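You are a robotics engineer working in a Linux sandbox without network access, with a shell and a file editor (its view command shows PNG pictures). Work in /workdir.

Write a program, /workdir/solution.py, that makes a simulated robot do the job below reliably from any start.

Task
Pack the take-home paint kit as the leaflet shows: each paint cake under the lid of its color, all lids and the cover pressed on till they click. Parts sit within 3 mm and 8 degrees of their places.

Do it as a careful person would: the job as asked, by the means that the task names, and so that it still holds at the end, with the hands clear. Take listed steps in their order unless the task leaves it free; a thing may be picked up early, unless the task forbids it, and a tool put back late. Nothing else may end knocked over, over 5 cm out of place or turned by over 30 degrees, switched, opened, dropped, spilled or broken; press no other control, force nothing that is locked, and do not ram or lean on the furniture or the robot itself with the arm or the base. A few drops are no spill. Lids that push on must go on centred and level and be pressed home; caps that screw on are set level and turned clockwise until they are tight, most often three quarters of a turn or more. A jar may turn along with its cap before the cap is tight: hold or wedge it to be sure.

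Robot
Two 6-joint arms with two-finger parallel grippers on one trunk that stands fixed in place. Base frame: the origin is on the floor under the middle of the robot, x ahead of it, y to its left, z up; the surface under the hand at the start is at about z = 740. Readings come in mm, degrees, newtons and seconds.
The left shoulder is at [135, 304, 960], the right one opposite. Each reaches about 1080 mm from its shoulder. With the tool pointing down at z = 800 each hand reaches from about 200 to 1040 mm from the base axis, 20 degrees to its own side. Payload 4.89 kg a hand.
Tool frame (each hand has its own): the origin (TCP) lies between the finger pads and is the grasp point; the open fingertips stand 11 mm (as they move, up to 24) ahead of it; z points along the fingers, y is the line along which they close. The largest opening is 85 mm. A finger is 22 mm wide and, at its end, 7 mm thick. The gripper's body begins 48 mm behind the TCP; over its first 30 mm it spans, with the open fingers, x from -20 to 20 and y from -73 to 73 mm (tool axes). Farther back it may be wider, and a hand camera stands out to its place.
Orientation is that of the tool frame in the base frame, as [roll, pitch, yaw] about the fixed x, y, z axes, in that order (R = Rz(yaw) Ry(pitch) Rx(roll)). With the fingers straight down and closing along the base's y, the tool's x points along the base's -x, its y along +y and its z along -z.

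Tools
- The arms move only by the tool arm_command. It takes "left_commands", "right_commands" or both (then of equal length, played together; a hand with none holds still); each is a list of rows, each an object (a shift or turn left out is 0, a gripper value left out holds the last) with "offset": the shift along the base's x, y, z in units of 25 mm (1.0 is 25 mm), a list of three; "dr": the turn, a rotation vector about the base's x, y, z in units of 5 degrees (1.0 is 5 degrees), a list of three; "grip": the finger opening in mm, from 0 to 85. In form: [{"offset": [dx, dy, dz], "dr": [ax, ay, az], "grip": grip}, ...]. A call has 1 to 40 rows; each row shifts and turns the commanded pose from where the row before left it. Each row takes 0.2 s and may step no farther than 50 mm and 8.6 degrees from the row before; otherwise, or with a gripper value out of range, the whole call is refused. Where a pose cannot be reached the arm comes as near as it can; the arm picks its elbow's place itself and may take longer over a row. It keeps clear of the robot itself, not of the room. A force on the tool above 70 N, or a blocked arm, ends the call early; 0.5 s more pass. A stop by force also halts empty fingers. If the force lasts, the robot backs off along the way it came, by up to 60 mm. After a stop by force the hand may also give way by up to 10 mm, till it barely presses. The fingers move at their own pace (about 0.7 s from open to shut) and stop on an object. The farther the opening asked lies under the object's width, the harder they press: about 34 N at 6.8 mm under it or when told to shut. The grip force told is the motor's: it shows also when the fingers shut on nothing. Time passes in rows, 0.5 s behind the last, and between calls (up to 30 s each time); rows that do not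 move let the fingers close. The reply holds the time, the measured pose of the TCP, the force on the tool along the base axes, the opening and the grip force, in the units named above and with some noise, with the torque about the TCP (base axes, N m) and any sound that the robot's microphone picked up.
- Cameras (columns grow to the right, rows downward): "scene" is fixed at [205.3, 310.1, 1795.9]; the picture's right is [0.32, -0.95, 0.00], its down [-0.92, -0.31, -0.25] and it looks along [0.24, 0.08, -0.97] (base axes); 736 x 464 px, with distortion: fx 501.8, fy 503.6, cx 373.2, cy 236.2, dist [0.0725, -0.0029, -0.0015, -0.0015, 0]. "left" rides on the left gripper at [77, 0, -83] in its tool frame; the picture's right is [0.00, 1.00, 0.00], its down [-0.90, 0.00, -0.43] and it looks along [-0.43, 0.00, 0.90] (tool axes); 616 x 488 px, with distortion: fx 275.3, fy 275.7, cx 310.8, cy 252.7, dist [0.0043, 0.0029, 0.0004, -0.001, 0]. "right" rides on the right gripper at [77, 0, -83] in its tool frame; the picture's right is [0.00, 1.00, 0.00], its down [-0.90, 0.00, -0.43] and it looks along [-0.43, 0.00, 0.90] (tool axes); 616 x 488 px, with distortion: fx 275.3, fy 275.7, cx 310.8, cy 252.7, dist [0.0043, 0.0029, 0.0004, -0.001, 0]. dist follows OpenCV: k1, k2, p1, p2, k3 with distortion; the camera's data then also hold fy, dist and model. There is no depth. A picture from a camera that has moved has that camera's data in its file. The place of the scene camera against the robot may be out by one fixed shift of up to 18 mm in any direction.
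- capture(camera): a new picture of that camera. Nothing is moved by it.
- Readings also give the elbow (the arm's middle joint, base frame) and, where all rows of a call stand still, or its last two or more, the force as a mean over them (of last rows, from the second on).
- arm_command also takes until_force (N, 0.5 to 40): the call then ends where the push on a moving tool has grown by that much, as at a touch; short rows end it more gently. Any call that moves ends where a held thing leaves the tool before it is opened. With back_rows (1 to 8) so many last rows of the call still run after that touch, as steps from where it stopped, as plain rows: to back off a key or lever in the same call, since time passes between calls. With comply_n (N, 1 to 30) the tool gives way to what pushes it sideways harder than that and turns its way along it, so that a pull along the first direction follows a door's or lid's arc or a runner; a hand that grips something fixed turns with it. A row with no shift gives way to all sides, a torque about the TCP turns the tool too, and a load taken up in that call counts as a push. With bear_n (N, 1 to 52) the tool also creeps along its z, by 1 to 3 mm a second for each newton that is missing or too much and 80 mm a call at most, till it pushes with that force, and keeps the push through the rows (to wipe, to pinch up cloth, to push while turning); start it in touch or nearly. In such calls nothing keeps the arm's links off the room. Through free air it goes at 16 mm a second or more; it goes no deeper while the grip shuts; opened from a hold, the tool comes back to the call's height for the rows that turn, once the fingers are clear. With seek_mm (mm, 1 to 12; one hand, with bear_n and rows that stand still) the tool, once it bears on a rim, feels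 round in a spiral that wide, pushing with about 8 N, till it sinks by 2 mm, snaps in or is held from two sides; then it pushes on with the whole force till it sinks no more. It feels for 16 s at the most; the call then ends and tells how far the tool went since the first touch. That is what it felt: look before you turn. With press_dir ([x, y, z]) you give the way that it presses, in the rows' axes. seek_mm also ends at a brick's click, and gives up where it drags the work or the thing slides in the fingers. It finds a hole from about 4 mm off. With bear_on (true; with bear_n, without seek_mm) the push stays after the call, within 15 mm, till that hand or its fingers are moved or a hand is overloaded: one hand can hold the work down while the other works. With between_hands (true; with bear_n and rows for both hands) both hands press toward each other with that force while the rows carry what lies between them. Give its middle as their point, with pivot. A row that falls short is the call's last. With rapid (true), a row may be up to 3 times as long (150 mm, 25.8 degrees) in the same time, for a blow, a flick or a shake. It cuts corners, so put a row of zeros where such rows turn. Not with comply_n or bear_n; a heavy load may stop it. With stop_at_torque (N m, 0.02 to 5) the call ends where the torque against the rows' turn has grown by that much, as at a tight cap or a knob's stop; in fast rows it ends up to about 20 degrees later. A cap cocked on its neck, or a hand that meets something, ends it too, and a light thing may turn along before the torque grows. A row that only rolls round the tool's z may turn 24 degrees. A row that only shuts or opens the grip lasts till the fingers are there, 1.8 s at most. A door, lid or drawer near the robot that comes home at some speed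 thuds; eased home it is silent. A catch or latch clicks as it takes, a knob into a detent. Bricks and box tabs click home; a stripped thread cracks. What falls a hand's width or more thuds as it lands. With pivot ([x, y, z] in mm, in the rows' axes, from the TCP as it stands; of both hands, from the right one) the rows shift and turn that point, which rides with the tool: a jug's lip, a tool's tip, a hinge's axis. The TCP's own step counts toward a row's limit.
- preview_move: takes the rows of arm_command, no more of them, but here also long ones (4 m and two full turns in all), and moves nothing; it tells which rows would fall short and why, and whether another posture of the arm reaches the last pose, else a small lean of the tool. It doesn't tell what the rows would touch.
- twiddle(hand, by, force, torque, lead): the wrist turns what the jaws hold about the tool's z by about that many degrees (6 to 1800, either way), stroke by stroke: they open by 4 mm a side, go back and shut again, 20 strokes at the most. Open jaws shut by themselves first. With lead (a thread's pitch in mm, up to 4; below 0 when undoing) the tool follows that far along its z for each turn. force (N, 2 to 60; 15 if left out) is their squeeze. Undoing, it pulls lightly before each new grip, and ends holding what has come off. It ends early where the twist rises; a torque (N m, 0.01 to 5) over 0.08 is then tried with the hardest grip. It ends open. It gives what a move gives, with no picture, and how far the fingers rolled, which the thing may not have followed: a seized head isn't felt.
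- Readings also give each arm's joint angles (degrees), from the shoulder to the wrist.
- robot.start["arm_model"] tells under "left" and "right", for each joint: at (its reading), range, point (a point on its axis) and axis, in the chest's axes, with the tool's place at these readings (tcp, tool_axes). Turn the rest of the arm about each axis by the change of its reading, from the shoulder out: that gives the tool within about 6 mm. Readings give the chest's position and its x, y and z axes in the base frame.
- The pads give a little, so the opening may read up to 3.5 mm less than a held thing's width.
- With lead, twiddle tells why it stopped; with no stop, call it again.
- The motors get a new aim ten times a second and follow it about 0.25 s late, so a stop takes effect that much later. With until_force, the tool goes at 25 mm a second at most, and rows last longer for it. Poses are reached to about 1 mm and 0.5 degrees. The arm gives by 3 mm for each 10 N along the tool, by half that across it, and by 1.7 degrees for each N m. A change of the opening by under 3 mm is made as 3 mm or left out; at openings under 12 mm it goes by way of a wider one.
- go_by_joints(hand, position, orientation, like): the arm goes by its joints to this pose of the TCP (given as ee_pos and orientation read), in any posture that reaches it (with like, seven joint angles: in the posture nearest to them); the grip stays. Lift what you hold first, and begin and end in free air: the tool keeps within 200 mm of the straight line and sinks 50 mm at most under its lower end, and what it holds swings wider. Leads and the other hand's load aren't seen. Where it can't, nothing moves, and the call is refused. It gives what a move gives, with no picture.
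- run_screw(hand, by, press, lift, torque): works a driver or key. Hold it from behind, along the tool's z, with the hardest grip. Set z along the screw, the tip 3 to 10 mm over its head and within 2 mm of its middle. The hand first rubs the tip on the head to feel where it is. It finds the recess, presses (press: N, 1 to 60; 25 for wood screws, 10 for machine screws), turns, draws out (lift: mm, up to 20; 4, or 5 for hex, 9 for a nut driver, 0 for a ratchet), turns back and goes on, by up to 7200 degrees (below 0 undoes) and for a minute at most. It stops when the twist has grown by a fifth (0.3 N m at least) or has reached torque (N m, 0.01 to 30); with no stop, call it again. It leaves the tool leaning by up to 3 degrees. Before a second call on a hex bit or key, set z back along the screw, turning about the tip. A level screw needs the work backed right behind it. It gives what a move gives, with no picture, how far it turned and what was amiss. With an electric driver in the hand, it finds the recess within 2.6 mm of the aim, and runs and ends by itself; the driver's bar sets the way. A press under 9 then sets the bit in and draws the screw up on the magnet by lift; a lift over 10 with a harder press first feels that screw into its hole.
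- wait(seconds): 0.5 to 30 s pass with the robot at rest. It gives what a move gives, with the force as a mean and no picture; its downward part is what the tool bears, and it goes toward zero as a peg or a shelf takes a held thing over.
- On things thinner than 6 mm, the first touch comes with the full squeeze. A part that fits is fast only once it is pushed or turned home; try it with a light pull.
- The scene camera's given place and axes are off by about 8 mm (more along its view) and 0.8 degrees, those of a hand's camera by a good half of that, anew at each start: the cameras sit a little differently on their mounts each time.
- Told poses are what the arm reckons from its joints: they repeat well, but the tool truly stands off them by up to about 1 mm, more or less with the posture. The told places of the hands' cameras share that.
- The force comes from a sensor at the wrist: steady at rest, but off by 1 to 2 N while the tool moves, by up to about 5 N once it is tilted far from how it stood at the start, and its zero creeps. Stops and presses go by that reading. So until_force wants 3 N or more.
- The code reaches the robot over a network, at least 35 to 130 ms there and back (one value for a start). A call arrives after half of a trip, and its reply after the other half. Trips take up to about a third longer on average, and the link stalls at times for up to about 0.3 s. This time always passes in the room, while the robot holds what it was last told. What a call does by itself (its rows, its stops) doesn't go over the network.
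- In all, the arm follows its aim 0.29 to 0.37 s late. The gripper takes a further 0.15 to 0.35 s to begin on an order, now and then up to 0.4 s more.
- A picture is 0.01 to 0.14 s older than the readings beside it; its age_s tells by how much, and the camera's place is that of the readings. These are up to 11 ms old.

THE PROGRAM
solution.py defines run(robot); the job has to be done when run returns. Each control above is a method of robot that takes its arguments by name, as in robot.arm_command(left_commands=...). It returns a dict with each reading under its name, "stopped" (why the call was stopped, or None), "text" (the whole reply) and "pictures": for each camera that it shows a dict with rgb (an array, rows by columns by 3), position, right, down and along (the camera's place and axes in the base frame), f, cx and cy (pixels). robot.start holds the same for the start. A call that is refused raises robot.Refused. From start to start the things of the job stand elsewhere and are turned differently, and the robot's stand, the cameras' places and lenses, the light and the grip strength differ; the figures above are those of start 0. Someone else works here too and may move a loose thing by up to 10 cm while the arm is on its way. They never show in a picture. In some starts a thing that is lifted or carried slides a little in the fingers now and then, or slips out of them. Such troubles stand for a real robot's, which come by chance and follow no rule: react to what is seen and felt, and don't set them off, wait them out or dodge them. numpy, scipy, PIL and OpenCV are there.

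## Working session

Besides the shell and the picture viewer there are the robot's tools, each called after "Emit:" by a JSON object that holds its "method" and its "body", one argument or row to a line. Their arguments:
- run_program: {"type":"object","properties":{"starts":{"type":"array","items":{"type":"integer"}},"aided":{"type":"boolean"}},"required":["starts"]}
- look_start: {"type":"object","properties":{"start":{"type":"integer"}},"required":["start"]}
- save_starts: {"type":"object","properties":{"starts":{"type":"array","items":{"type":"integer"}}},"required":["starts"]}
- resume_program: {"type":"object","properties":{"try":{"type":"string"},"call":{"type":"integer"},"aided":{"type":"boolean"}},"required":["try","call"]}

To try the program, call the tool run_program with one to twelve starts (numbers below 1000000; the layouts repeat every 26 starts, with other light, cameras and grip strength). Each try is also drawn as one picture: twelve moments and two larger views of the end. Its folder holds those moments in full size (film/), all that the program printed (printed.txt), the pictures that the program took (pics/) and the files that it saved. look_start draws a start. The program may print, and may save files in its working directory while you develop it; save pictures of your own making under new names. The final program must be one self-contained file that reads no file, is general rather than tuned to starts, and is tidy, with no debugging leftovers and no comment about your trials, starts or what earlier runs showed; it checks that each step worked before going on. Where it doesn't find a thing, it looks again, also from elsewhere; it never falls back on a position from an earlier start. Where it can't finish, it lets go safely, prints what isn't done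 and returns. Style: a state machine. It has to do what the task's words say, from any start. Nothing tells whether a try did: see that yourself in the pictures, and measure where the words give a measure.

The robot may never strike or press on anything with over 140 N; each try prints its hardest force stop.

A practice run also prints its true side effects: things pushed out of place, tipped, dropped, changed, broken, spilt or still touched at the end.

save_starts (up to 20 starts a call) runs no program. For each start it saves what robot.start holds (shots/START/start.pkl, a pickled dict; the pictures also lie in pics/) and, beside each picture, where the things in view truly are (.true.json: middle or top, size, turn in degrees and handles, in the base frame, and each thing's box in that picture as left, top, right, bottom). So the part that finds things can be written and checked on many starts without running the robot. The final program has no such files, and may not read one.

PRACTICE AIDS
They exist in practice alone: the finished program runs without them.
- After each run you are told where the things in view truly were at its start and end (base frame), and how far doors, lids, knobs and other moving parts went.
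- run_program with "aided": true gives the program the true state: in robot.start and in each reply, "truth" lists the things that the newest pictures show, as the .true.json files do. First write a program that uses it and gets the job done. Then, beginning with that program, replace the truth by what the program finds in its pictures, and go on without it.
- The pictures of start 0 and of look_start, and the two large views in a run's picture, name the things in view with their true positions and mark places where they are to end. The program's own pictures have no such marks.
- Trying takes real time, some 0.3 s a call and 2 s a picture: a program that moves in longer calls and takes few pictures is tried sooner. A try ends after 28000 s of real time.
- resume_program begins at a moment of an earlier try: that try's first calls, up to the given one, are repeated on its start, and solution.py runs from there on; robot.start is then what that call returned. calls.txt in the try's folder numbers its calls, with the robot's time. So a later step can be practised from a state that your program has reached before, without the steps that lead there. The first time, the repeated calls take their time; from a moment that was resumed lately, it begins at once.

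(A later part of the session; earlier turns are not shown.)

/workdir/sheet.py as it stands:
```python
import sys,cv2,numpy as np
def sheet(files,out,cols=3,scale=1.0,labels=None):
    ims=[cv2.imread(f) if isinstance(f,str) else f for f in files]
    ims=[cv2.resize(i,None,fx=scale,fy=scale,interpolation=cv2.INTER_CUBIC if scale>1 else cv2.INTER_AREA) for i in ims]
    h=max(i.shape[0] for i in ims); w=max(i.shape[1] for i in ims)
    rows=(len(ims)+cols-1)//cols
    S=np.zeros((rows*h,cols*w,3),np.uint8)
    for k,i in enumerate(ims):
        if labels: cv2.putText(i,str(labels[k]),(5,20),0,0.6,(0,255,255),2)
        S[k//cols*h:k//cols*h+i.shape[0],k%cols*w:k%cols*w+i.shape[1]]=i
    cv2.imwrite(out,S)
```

```bash
cd /workdir; ls -R runs/004_start0 | head -80; head -c 9000 runs/004_start0/printed.txt; head -20 runs/004_start0/calls.txt
```

```text
runs/004_start0:
calls.txt
film
film.png
pics
printed.txt
solution.py

runs/004_start0/film:
00_0s.png
01_5s.png
02_5s.png
03_11s.png
04_11s.png
05_16s.png
06_16s.png
07_24s.png
08_24s.png
09_29s.png
10_29s.png
11_29s.png

runs/004_start0/pics:
000_left.json
000_left.png
000_right.json
000_right.png
000_scene.json
000_scene.png
002_left.json
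002_left.png
004_left.json
004_left.png
006_left.json
006_left.png
009_left.json
009_left.png
011_left.json
011_left.png
014_left.json
014_left.png
016_left.json
016_left.png
018_left.json
018_left.png
021_left.json
021_left.png
023_left.json
023_left.png
025_left.json
025_left.png
028_left.json
028_left.png
030_left.json
030_left.png
032_left.json
032_left.png
/workdir/runs/004_start0 ['.link', 'solution.py', 'printed.txt', 'pics'] True 3.13.15 (main, Aug  5 2026, 12:25:43) [GCC 15.3.0] 2
['Refused', 'start']
[{'name': 'paint cake', 'centre': [583.0, 140.0, 766.0], 'size': [32.0, 32.0, 28.0], 'yaw': -45.0, 'tilt': 0, 'foot_top_z': [752.0, 780.0]}, {'name': 'paint cake', 'centre': [315.0, 157.0, 760.0], 'size': [32.0, 32.0, 28.0], 'yaw': 87.0, 'tilt': 30, 'foot_top_z': [739.0, 780.0]}, {'name': 'paint cake', 'centre': [574.0, 316.0, 766.0], 'size': [32.0, 32.0, 28.0], 'yaw': -107.0, 'tilt': 0, 'foot_top_z': [752.0, 780.0]}, {'name': 'paint cake', 'centre': [674.0, 215.0, 756.0], 'size': [32.0, 32.0, 28.0], 'yaw': 83.0, 'tilt': 90, 'foot_top_z': [733.0, 778.0]}, {'name': 'paint cake', 'centre': [423.0, 137.0, 766.0], 'size': [32.0, 32.0, 28.0], 'yaw': -4.0, 'tilt': 0, 'foot_top_z': [752.0, 780.0]}, {'name': 'paint cake', 'centre': [498.0, 261.0, 766.0], 'size': [32.0, 32.0, 28.0], 'yaw': -9.0, 'tilt': 0, 'foot_top_z': [752.0, 780.0]}, {'name': 'paint dauber', 'centre': [419.0, 86.0, 771.0], 'size': [32.0, 32.0, 39.0], 'yaw': -19.0, 'tilt': 0, 'foot_top_z': [752.0, 791.0]}, {'name': 'flower stamp', 'centre': [285.0, 240.0, 754.0], 'size': [28.0, 28.0, 32.0], 'yaw': 161.0, 'tilt': 90, 'foot_top_z': [740.0, 768.0]}, {'name': 'wooden house', 'centre': [370.0, 675.0, 772.0], 'size': [38.0, 6.0, 40.0], 'yaw': -90.0, 'tilt': 0, 'foot_top_z': [752.0, 792.0]}, {'name': 'kit brush',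 'centre': [369.0, 322.0, 759.0], 'size': [120.0, 15.0, 15.0], 'yaw': -14.0, 'tilt': 0, 'foot_top_z': [752.0, 767.0]}, {'name': 'paste stick', 'centre': [343.0, 799.0, 762.0], 'size': [70.0, 21.0, 21.0], 'yaw': 89.0, 'tilt': 0, 'foot_top_z': [752.0, 773.0]}, {'name': 'paint lid', 'centre': [335.0, 78.0, 753.0], 'size': [37.0, 37.0, 10.0], 'yaw': -114.0, 'tilt': 28, 'foot_top_z': [738.0, 768.0]}, {'name': 'paint lid', 'centre': [364.0, 375.0, 757.0], 'size': [37.0, 37.0, 10.0], 'yaw': 1.0, 'tilt': 0, 'foot_top_z': [752.0, 762.0]}, {'name': 'paint lid', 'centre': [619.0, 435.0, 757.0], 'size': [37.0, 37.0, 10.0], 'yaw': -86.0, 'tilt': 0, 'foot_top_z': [752.0, 762.0]}, {'name': 'paint lid', 'centre': [396.0, 255.0, 757.0], 'size': [37.0, 37.0, 10.0], 'yaw': -5.0, 'tilt': 0, 'foot_top_z': [752.0, 762.0]}, {'name': 'paint lid', 'centre': [500.0, 108.0, 757.0], 'size': [37.0, 37.0, 10.0], 'yaw': -145.0, 'tilt': 0, 'foot_top_z': [752.0, 762.0]}]
move [520, 440, 930] -> [520.6, 439.5, 929.7] [179.9, -0.1, -179.9] 1.7 None [] 2.3736062049865723 [-19.3, 1.6, 0.0, 121.3, 122.9, 90.1, -19.2]
t: 1.7
left_ee_pos: [520.6, 439.5, 929.7]
left_orientation: [179.9, -0.1, -179.9]
left_wrist_force: [-0.8, -0.1, -0.1]
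left_ft_torque: [0.02, -0.13, 0.01]
left_opening: 85.3
left_gripper_force: 0.3
left_joint angles: [-19.3, 1.6, 0.0, 121.3, 122.9, 90.1, -19.2]
left_elbow: [74.0, 417.1, 1385.1]
right_ee_pos: [560.7, 0.3, 1013.1]
right_orientation: [180.0, 0.0, -180.0]
right_wrist_force: [-0.1, 0.1, 0.2]
right_ft_torque: [-0.03, 0.0, 0.01]
right_opening: 85.3
right_gripper_force: 0.1
right_joint angles: [28.2, 22.2, 0.0, 82.3, 104.6, 90.0, 28.2]
right_elbow: [198.1, -338.1, 1354.0]
left joints allow a turn about the tool's z of: [150.0, -190.0]
chest position: [0.2, -0.1, 960.0]
chest axes: [[1.0, -0.0001, -0.0001], [0.0001, 1.0, 0.0001], [0.0001, -0.0001, 1.0]]
cap None ['stopped', 'text', 'taken', 'truth', 'pictures'] 1.4507055282592773
taken
move [640, 440, 900] -> [638.9, 439.9, 900.8] [179.8, 29.6, 179.9] 3.4 None [] 1.3641157150268555 [-19.4, 14.7, 0.0, 126.8, 169.8, 80.7, -17.1]
cap None ['stopped', 'text', 'taken', 'truth', 'pictures'] 1.5653247833251953
move [690, 340, 870] -> [689.8, 340.3, 869.4] [-179.8, 30.5, -179.9] 5.0 None [] 1.6405150890350342 [-6.3, 25.0, 0.0, 119.1, 174.4, 86.6, -5.4]
cap None ['stopped', 'text', 'taken', 'truth', 'pictures'] 1.1095476150512695
move [690, 520, 870] -> [689.9, 519.9, 870.2] [-179.9, 29.9, 179.8] 6.8 None [] 2.231482744216919 [-26.1, 24.5, 0.0, 118.4, 170.1, 77.2, -23.2]
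cap None ['stopped', 'text', 'taken', 'truth', 'pictures'] 1.1128687858581543
move [700, 340, 930] -> [700.3, 339.7, 929.8] [179.8, 29.9, 179.9] 9.0 None [] 1.515761375427246 [-5.9, 19.1, 0.0, 114.8, 163.6, 87.2, -5.3]
cap None ['stopped', 'text', 'taken', 'truth', 'pictures'] 0.8615255355834961
move [700, 520, 930] -> [699.3, 520.5, 930.4] [-179.9, 30.3, -179.8] 11.1 None [] 1.8845934867858887 [-25.7, 18.7, 0.0, 114.7, 161.3, 77.4, -22.4]
cap None ['stopped', 'text', 'taken', 'truth', 'pictures'] 1.477710247039795
move [700, 430, 930] -> [700.4, 429.4, 929.2] [-179.9, 29.8, -179.7] 12.6 None [] 1.2160522937774658 [-16.0, 18.3, 0.0, 115.7, 162.9, 82.1, -13.7]
cap None ['stopped', 'text', 'taken', 'truth', 'pictures'] 0.8425841331481934
move [560, 480, 860] -> [558.9, 480.1, 860.7] [-179.8, -19.6, 179.7] 14.8 None [] 2.033397912979126 [-19.2, 21.9, 0.0, 104.7, 108.0, 96.3, -18.4]
cap None ['stopped', 'text', 'taken', 'truth', 'pictures'] 1.1631484031677246
move [520, 480, 820] -> [521.0, 480.1, 819.6] [179.9, -0.3, 179.9] 16.3 None [] 1.5454437732696533 [-24.1, 14.4, 0.0, 127.7, 141.9, 90.2, -24.2]
cap None ['stopped', 'text', 'taken', 'truth', 'pictures'] 1.459611415863037
move [500, 800, 900] -> [499.6, 799.9, 899.4] [-179.9, -0.3, 179.8] 19.2 None [] 2.969027042388916 [-54.1, 19.4, 0.0, 104.5, 123.7, 90.1, -54.3]
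cap None ['stopped', 'text', 'taken', 'truth', 'pictures'] 0.9875669479370117
move [380, 700, 850] -> [380.8, 699.4, 850.1] [179.9, 0.3, -179.7] 21.1 None [] 1.8527758121490479 [-59.5, 5.4, 0.0, 132.6, 138.3, 89.8, -59.2]
cap None ['stopped', 'text', 'taken', 'truth', 'pictures'] 1.118624210357666
move [380, 330, 850] -> [378.7, 330.6, 850.2] [179.8, -0.3, 179.9] 24.0 None [] 2.7732999324798584 [-8.0, -8.4, 0.0, 145.6, 137.0, 90.3, -8.1]
cap None ['stopped', 'text', 'taken', 'truth', 'pictures'] 1.507566213607788
move [330, 200, 830] -> [330.6, 199.7, 830.1] [-180.0, 0.2, 179.9] 25.7 None [] 1.5306930541992188 [16.6, -1.9, 0.0, 144.9, 143.1, 90.1, 16.6]
cap None ['stopped', 'text', 'taken', 'truth', 'pictures'] 0.908484697341919
move [560, 200, 850] -> [559.8, 200.8, 849.2] [-179.8, -0.1, 179.9] 27.8 None [] 2.2012929916381836 [9.4, 19.8, 0.0, 113.5, 133.2, 89.8, 9.3]
cap None ['stopped', 'text', 'taken', 'truth', 'pictures'] 1.0242114067077637
left hand would fall short: row 1 (row 1: joint 3 at its end (1 is at the shoulder); short by 609.0 mm and 0.0 degrees; no clear posture reaches the last pose from here)
t: 29.1
left_ee_pos: [559.6, 200.8, 849.3]
left_orientation: [-179.8, 0.1, 179.9]
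left_wrist_force: [-0.6, -0.8, -0.2]
left_mean force: [-0.62, -0.67, -0.4]
left_ft_torque: [0.12, -0.09, 0.0]
left_opening: 85.3
left_gripper_force: 0.0
left_joint angles: [9.4, 19.7, 0.0, 113.7, 133.5, 89.8, 9.3]
left_elbow: [199.9, 389.9, 1360.0]
right_ee_pos: [560.5, 0.4, 1013.1]
right_orientation: [180.0, 0.0, -180.0]
right_wrist_force: [0.2, -0.2, 0.5]
right_mean force: [0.17, -0.01, 0.43]
right_ft_torque: [0.02, 0.04, 0.02]
right_opening: 85.3
right_gripper_force: 0.1
right_joint angles: [28.2, 22.2, 0.0, 82.4, 104.5, 90.0, 28.2]
right_elbow: [198.1, -338.0, 1354.0]
chest position: [0.1, -0.0, 960.0]
chest axes: [[1.0, 0.0, 0.0], [0.0, 1.0, 0.0], [0.0, 0.0, 1.0]]
1 1.7 s arm_command
2 1.8 s capture
3 3.4 s arm_command
4 3.5 s capture
5 5.0 s arm_command
6 5.1 s capture
7 6.8 s arm_command
8 7.0 s capture
9 9.0 s arm_command
10 9.1 s capture
11 11.1 s arm_command
12 11.2 s capture
13 12.6 s arm_command
14 12.7 s capture
15 14.8 s arm_command
16 14.9 s capture
17 16.3 s arm_command
18 16.4 s capture
19 19.2 s arm_command
20 19.4 s capture
```

View /workdir/runs/004_start0/film.png

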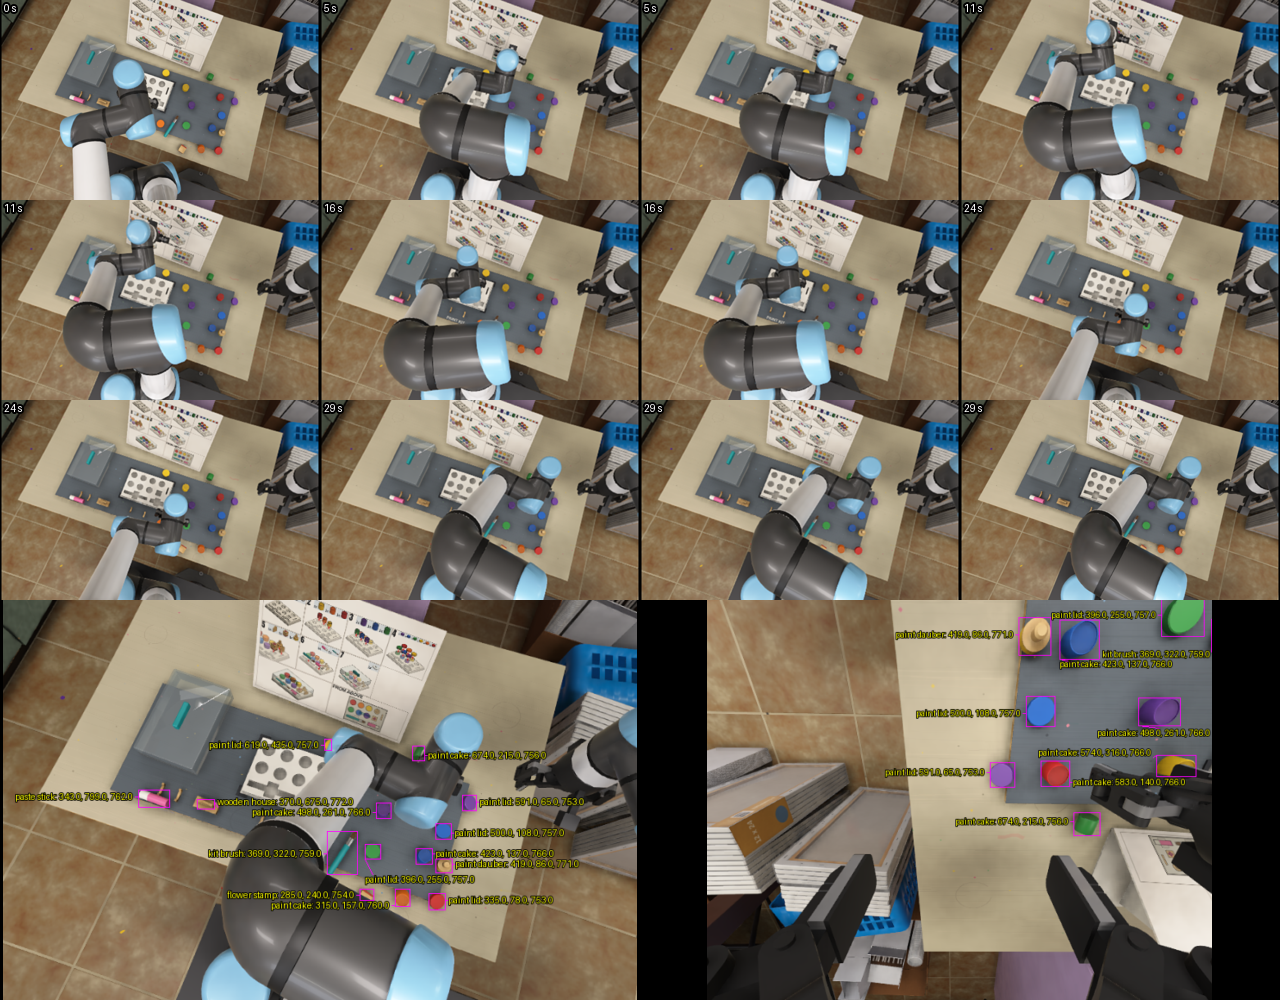

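```bash
cd /workdir; python3 -c "
from sheet import *
P='runs/004_start0/pics/'
r=lambda n: cv2.rotate(cv2.imread(P+'%03d_left.png'%n),cv2.ROTATE_180)
sheet([r(n) for n in (6,9,11,14)],'v/a.png',2,1.6)
sheet([r(n) for n in (18,21,23,25)],'v/b.png',2,1.6)
sheet([r(n) for n in (2,28,30,32)],'v/c.png',2,1.6)
"
```

```text
(no output)
```

View /workdir/v/a.png

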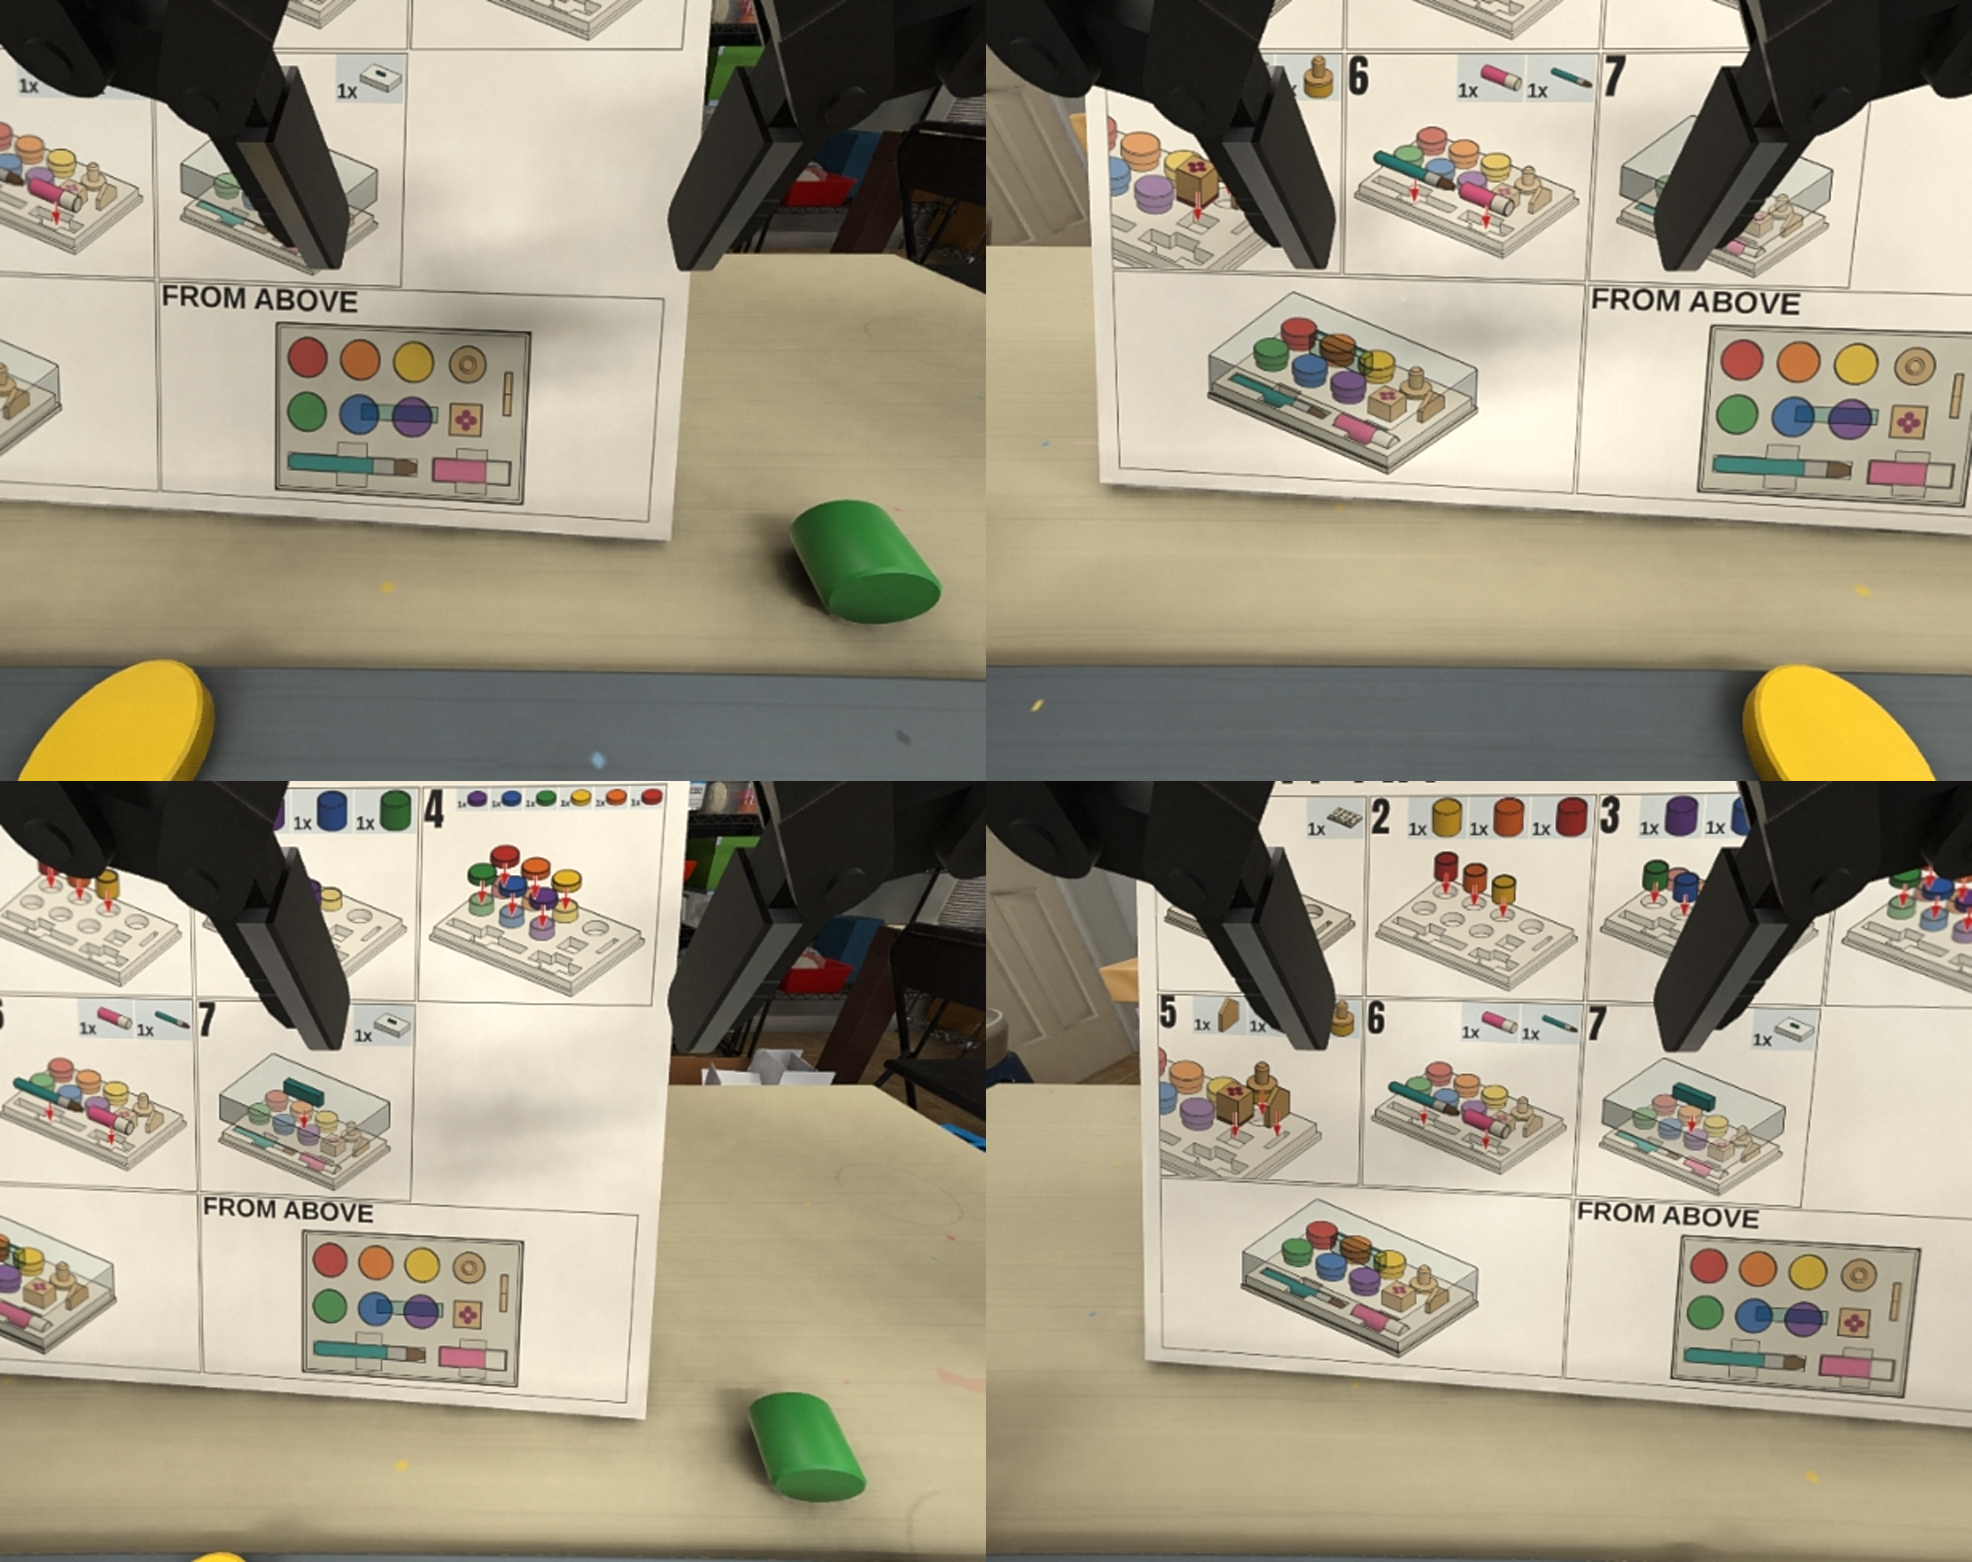

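View /workdir/v/b.png

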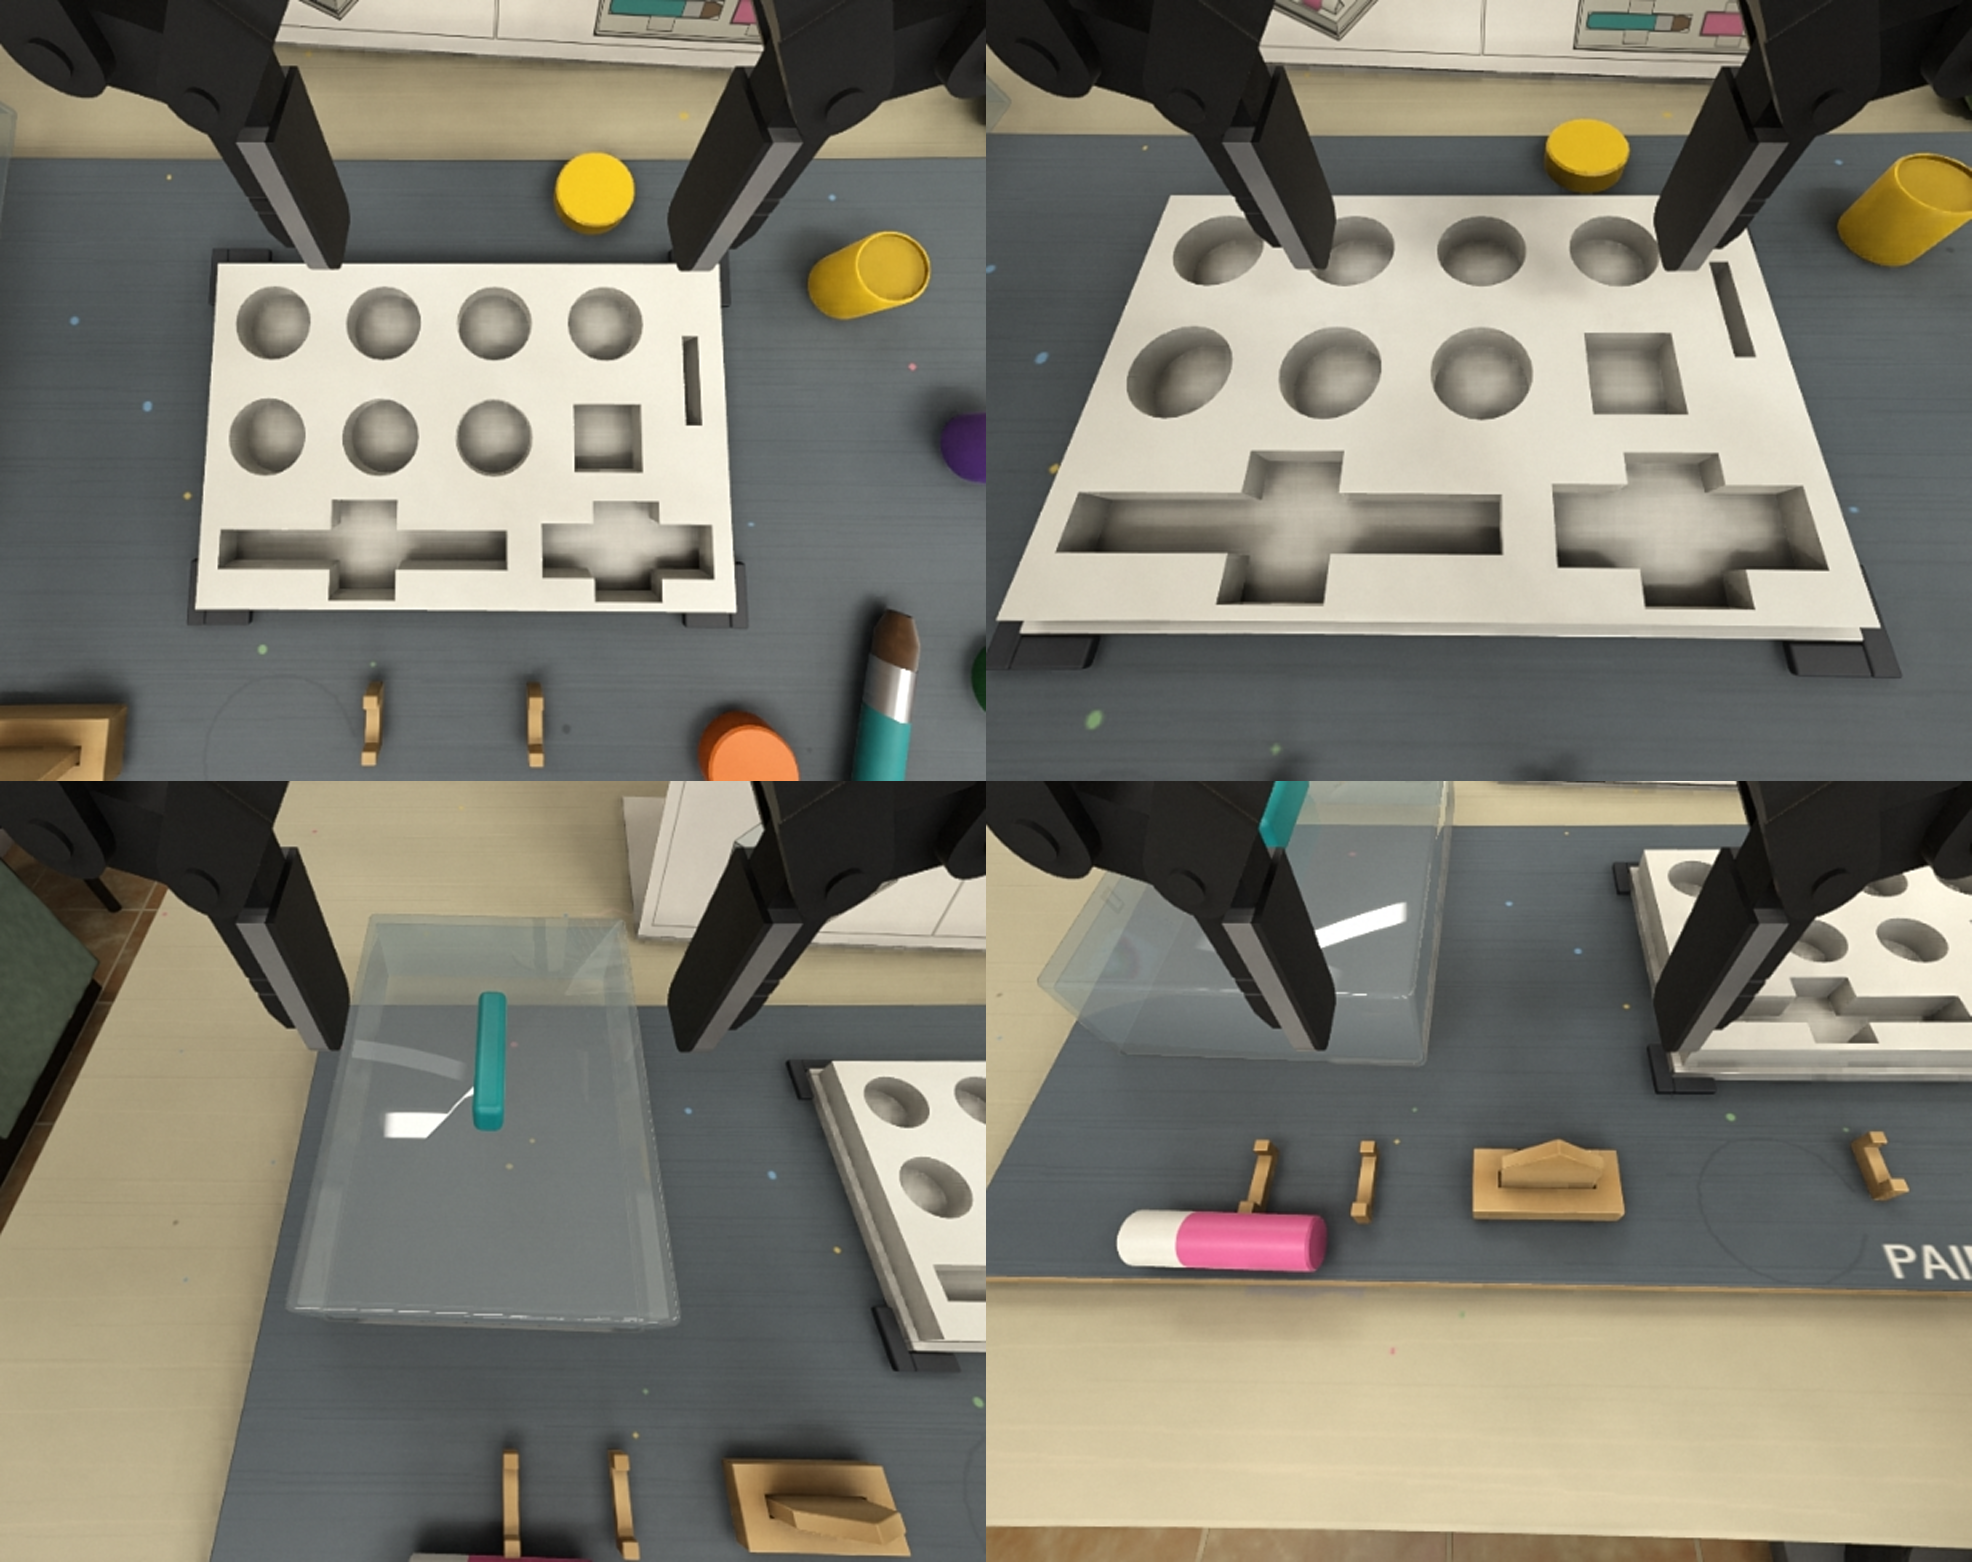

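View /workdir/v/c.png

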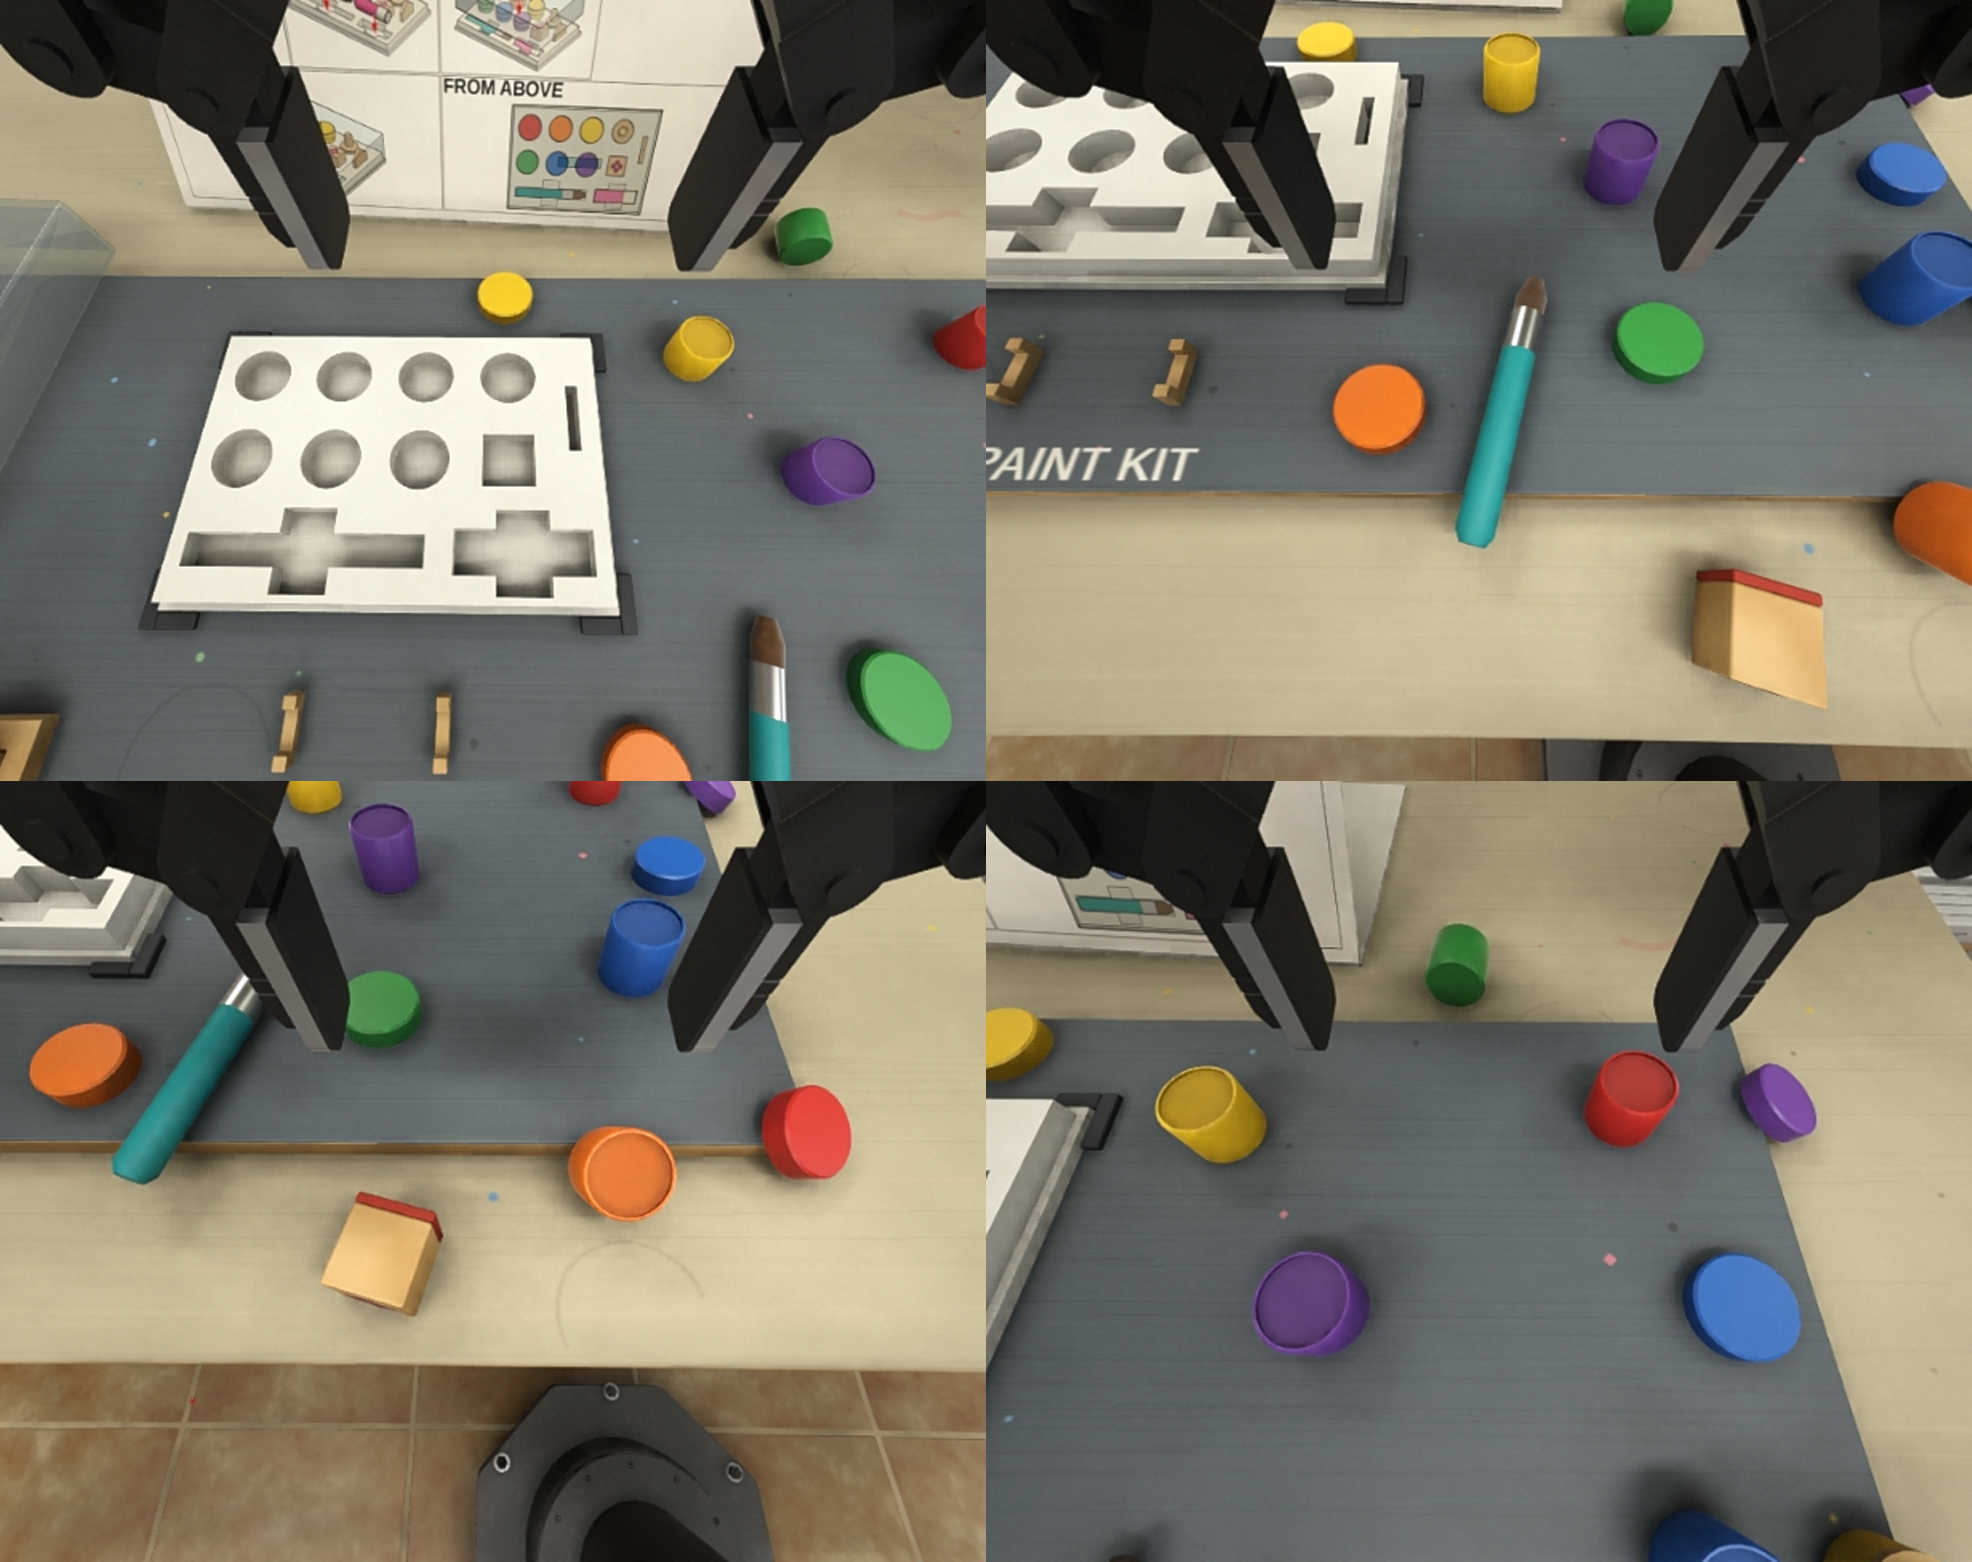

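```bash
cd /workdir; cat > dev.py <<'E'
import json,pickle,numpy as np,cv2
from sheet import sheet
def load_pic(path):
    d=json.load(open(path+'.json')); d={k:(np.array(v) if isinstance(v,list) else v) for k,v in d.items()}
    d['rgb']=cv2.imread(path+'.png')[:,:,::-1].copy(); return d
def start(s): return pickle.load(open(f'shots/{s}/start.pkl','rb'))
def truth(s):
    T={}
    for c in ['scene','left','right']:
        for t in json.load(open(f'shots/{s}/pics/000_{c}.true.json'))['things']:
            T[(t['name'],tuple(t['centre']))]=t
    return list(T.values())
def proj(p,X):
    R=np.array([p['right'],p['down'],p['along']]); c=(X-p['position'])@R.T
    x=c[...,0]/c[...,2]; y=c[...,1]/c[...,2]; k1,k2,p1,p2,k3=p['dist']; r2=x*x+y*y
    s=1+k1*r2+k2*r2*r2+k3*r2**3
    return np.stack([p['f']*(x*s+2*p1*x*y+p2*(r2+2*x*x))+p['cx'],p['fy']*(y*s+p1*(r2+2*y*y)+2*p2*x*y)+p['cy']],-1)
def ortho(p,x0,x1,y0,y1,z,res):
    xs=np.arange(x1,x0,-res); ys=np.arange(y1,y0,-res)
    X=np.stack(list(np.meshgrid(xs,ys,indexing='ij'))+[np.full((len(xs),len(ys)),z)],-1)
    uv=proj(p,X).astype(np.float32)
    return cv2.remap(p['rgb'],uv[...,0],uv[...,1],cv2.INTER_CUBIC)
E
python3 -c "
from dev import *
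ims=[]
for s in range(26):
    p=start(s)['pictures']['scene']
    im=ortho(p,0,1300,-600,1100,770,3.5)[:,:,::-1].copy()
    P=lambda x,y:(int((1100-y)/3.5),int((1300-x)/3.5))
    cv2.circle(im,P(60,420),int(922/3.5),(0,255,0),1);cv2.circle(im,P(60,-420),int(922/3.5),(0,0,255),1)
    cv2.circle(im,P(60,420),int(1080/3.5),(0,155,0),1)
    ims.append(im)
sheet(ims[:13],'v/a.png',4,1,range(13));sheet(ims[13:],'v/b.png',4,1,range(13,26))
"
```

```text
(no output)
```

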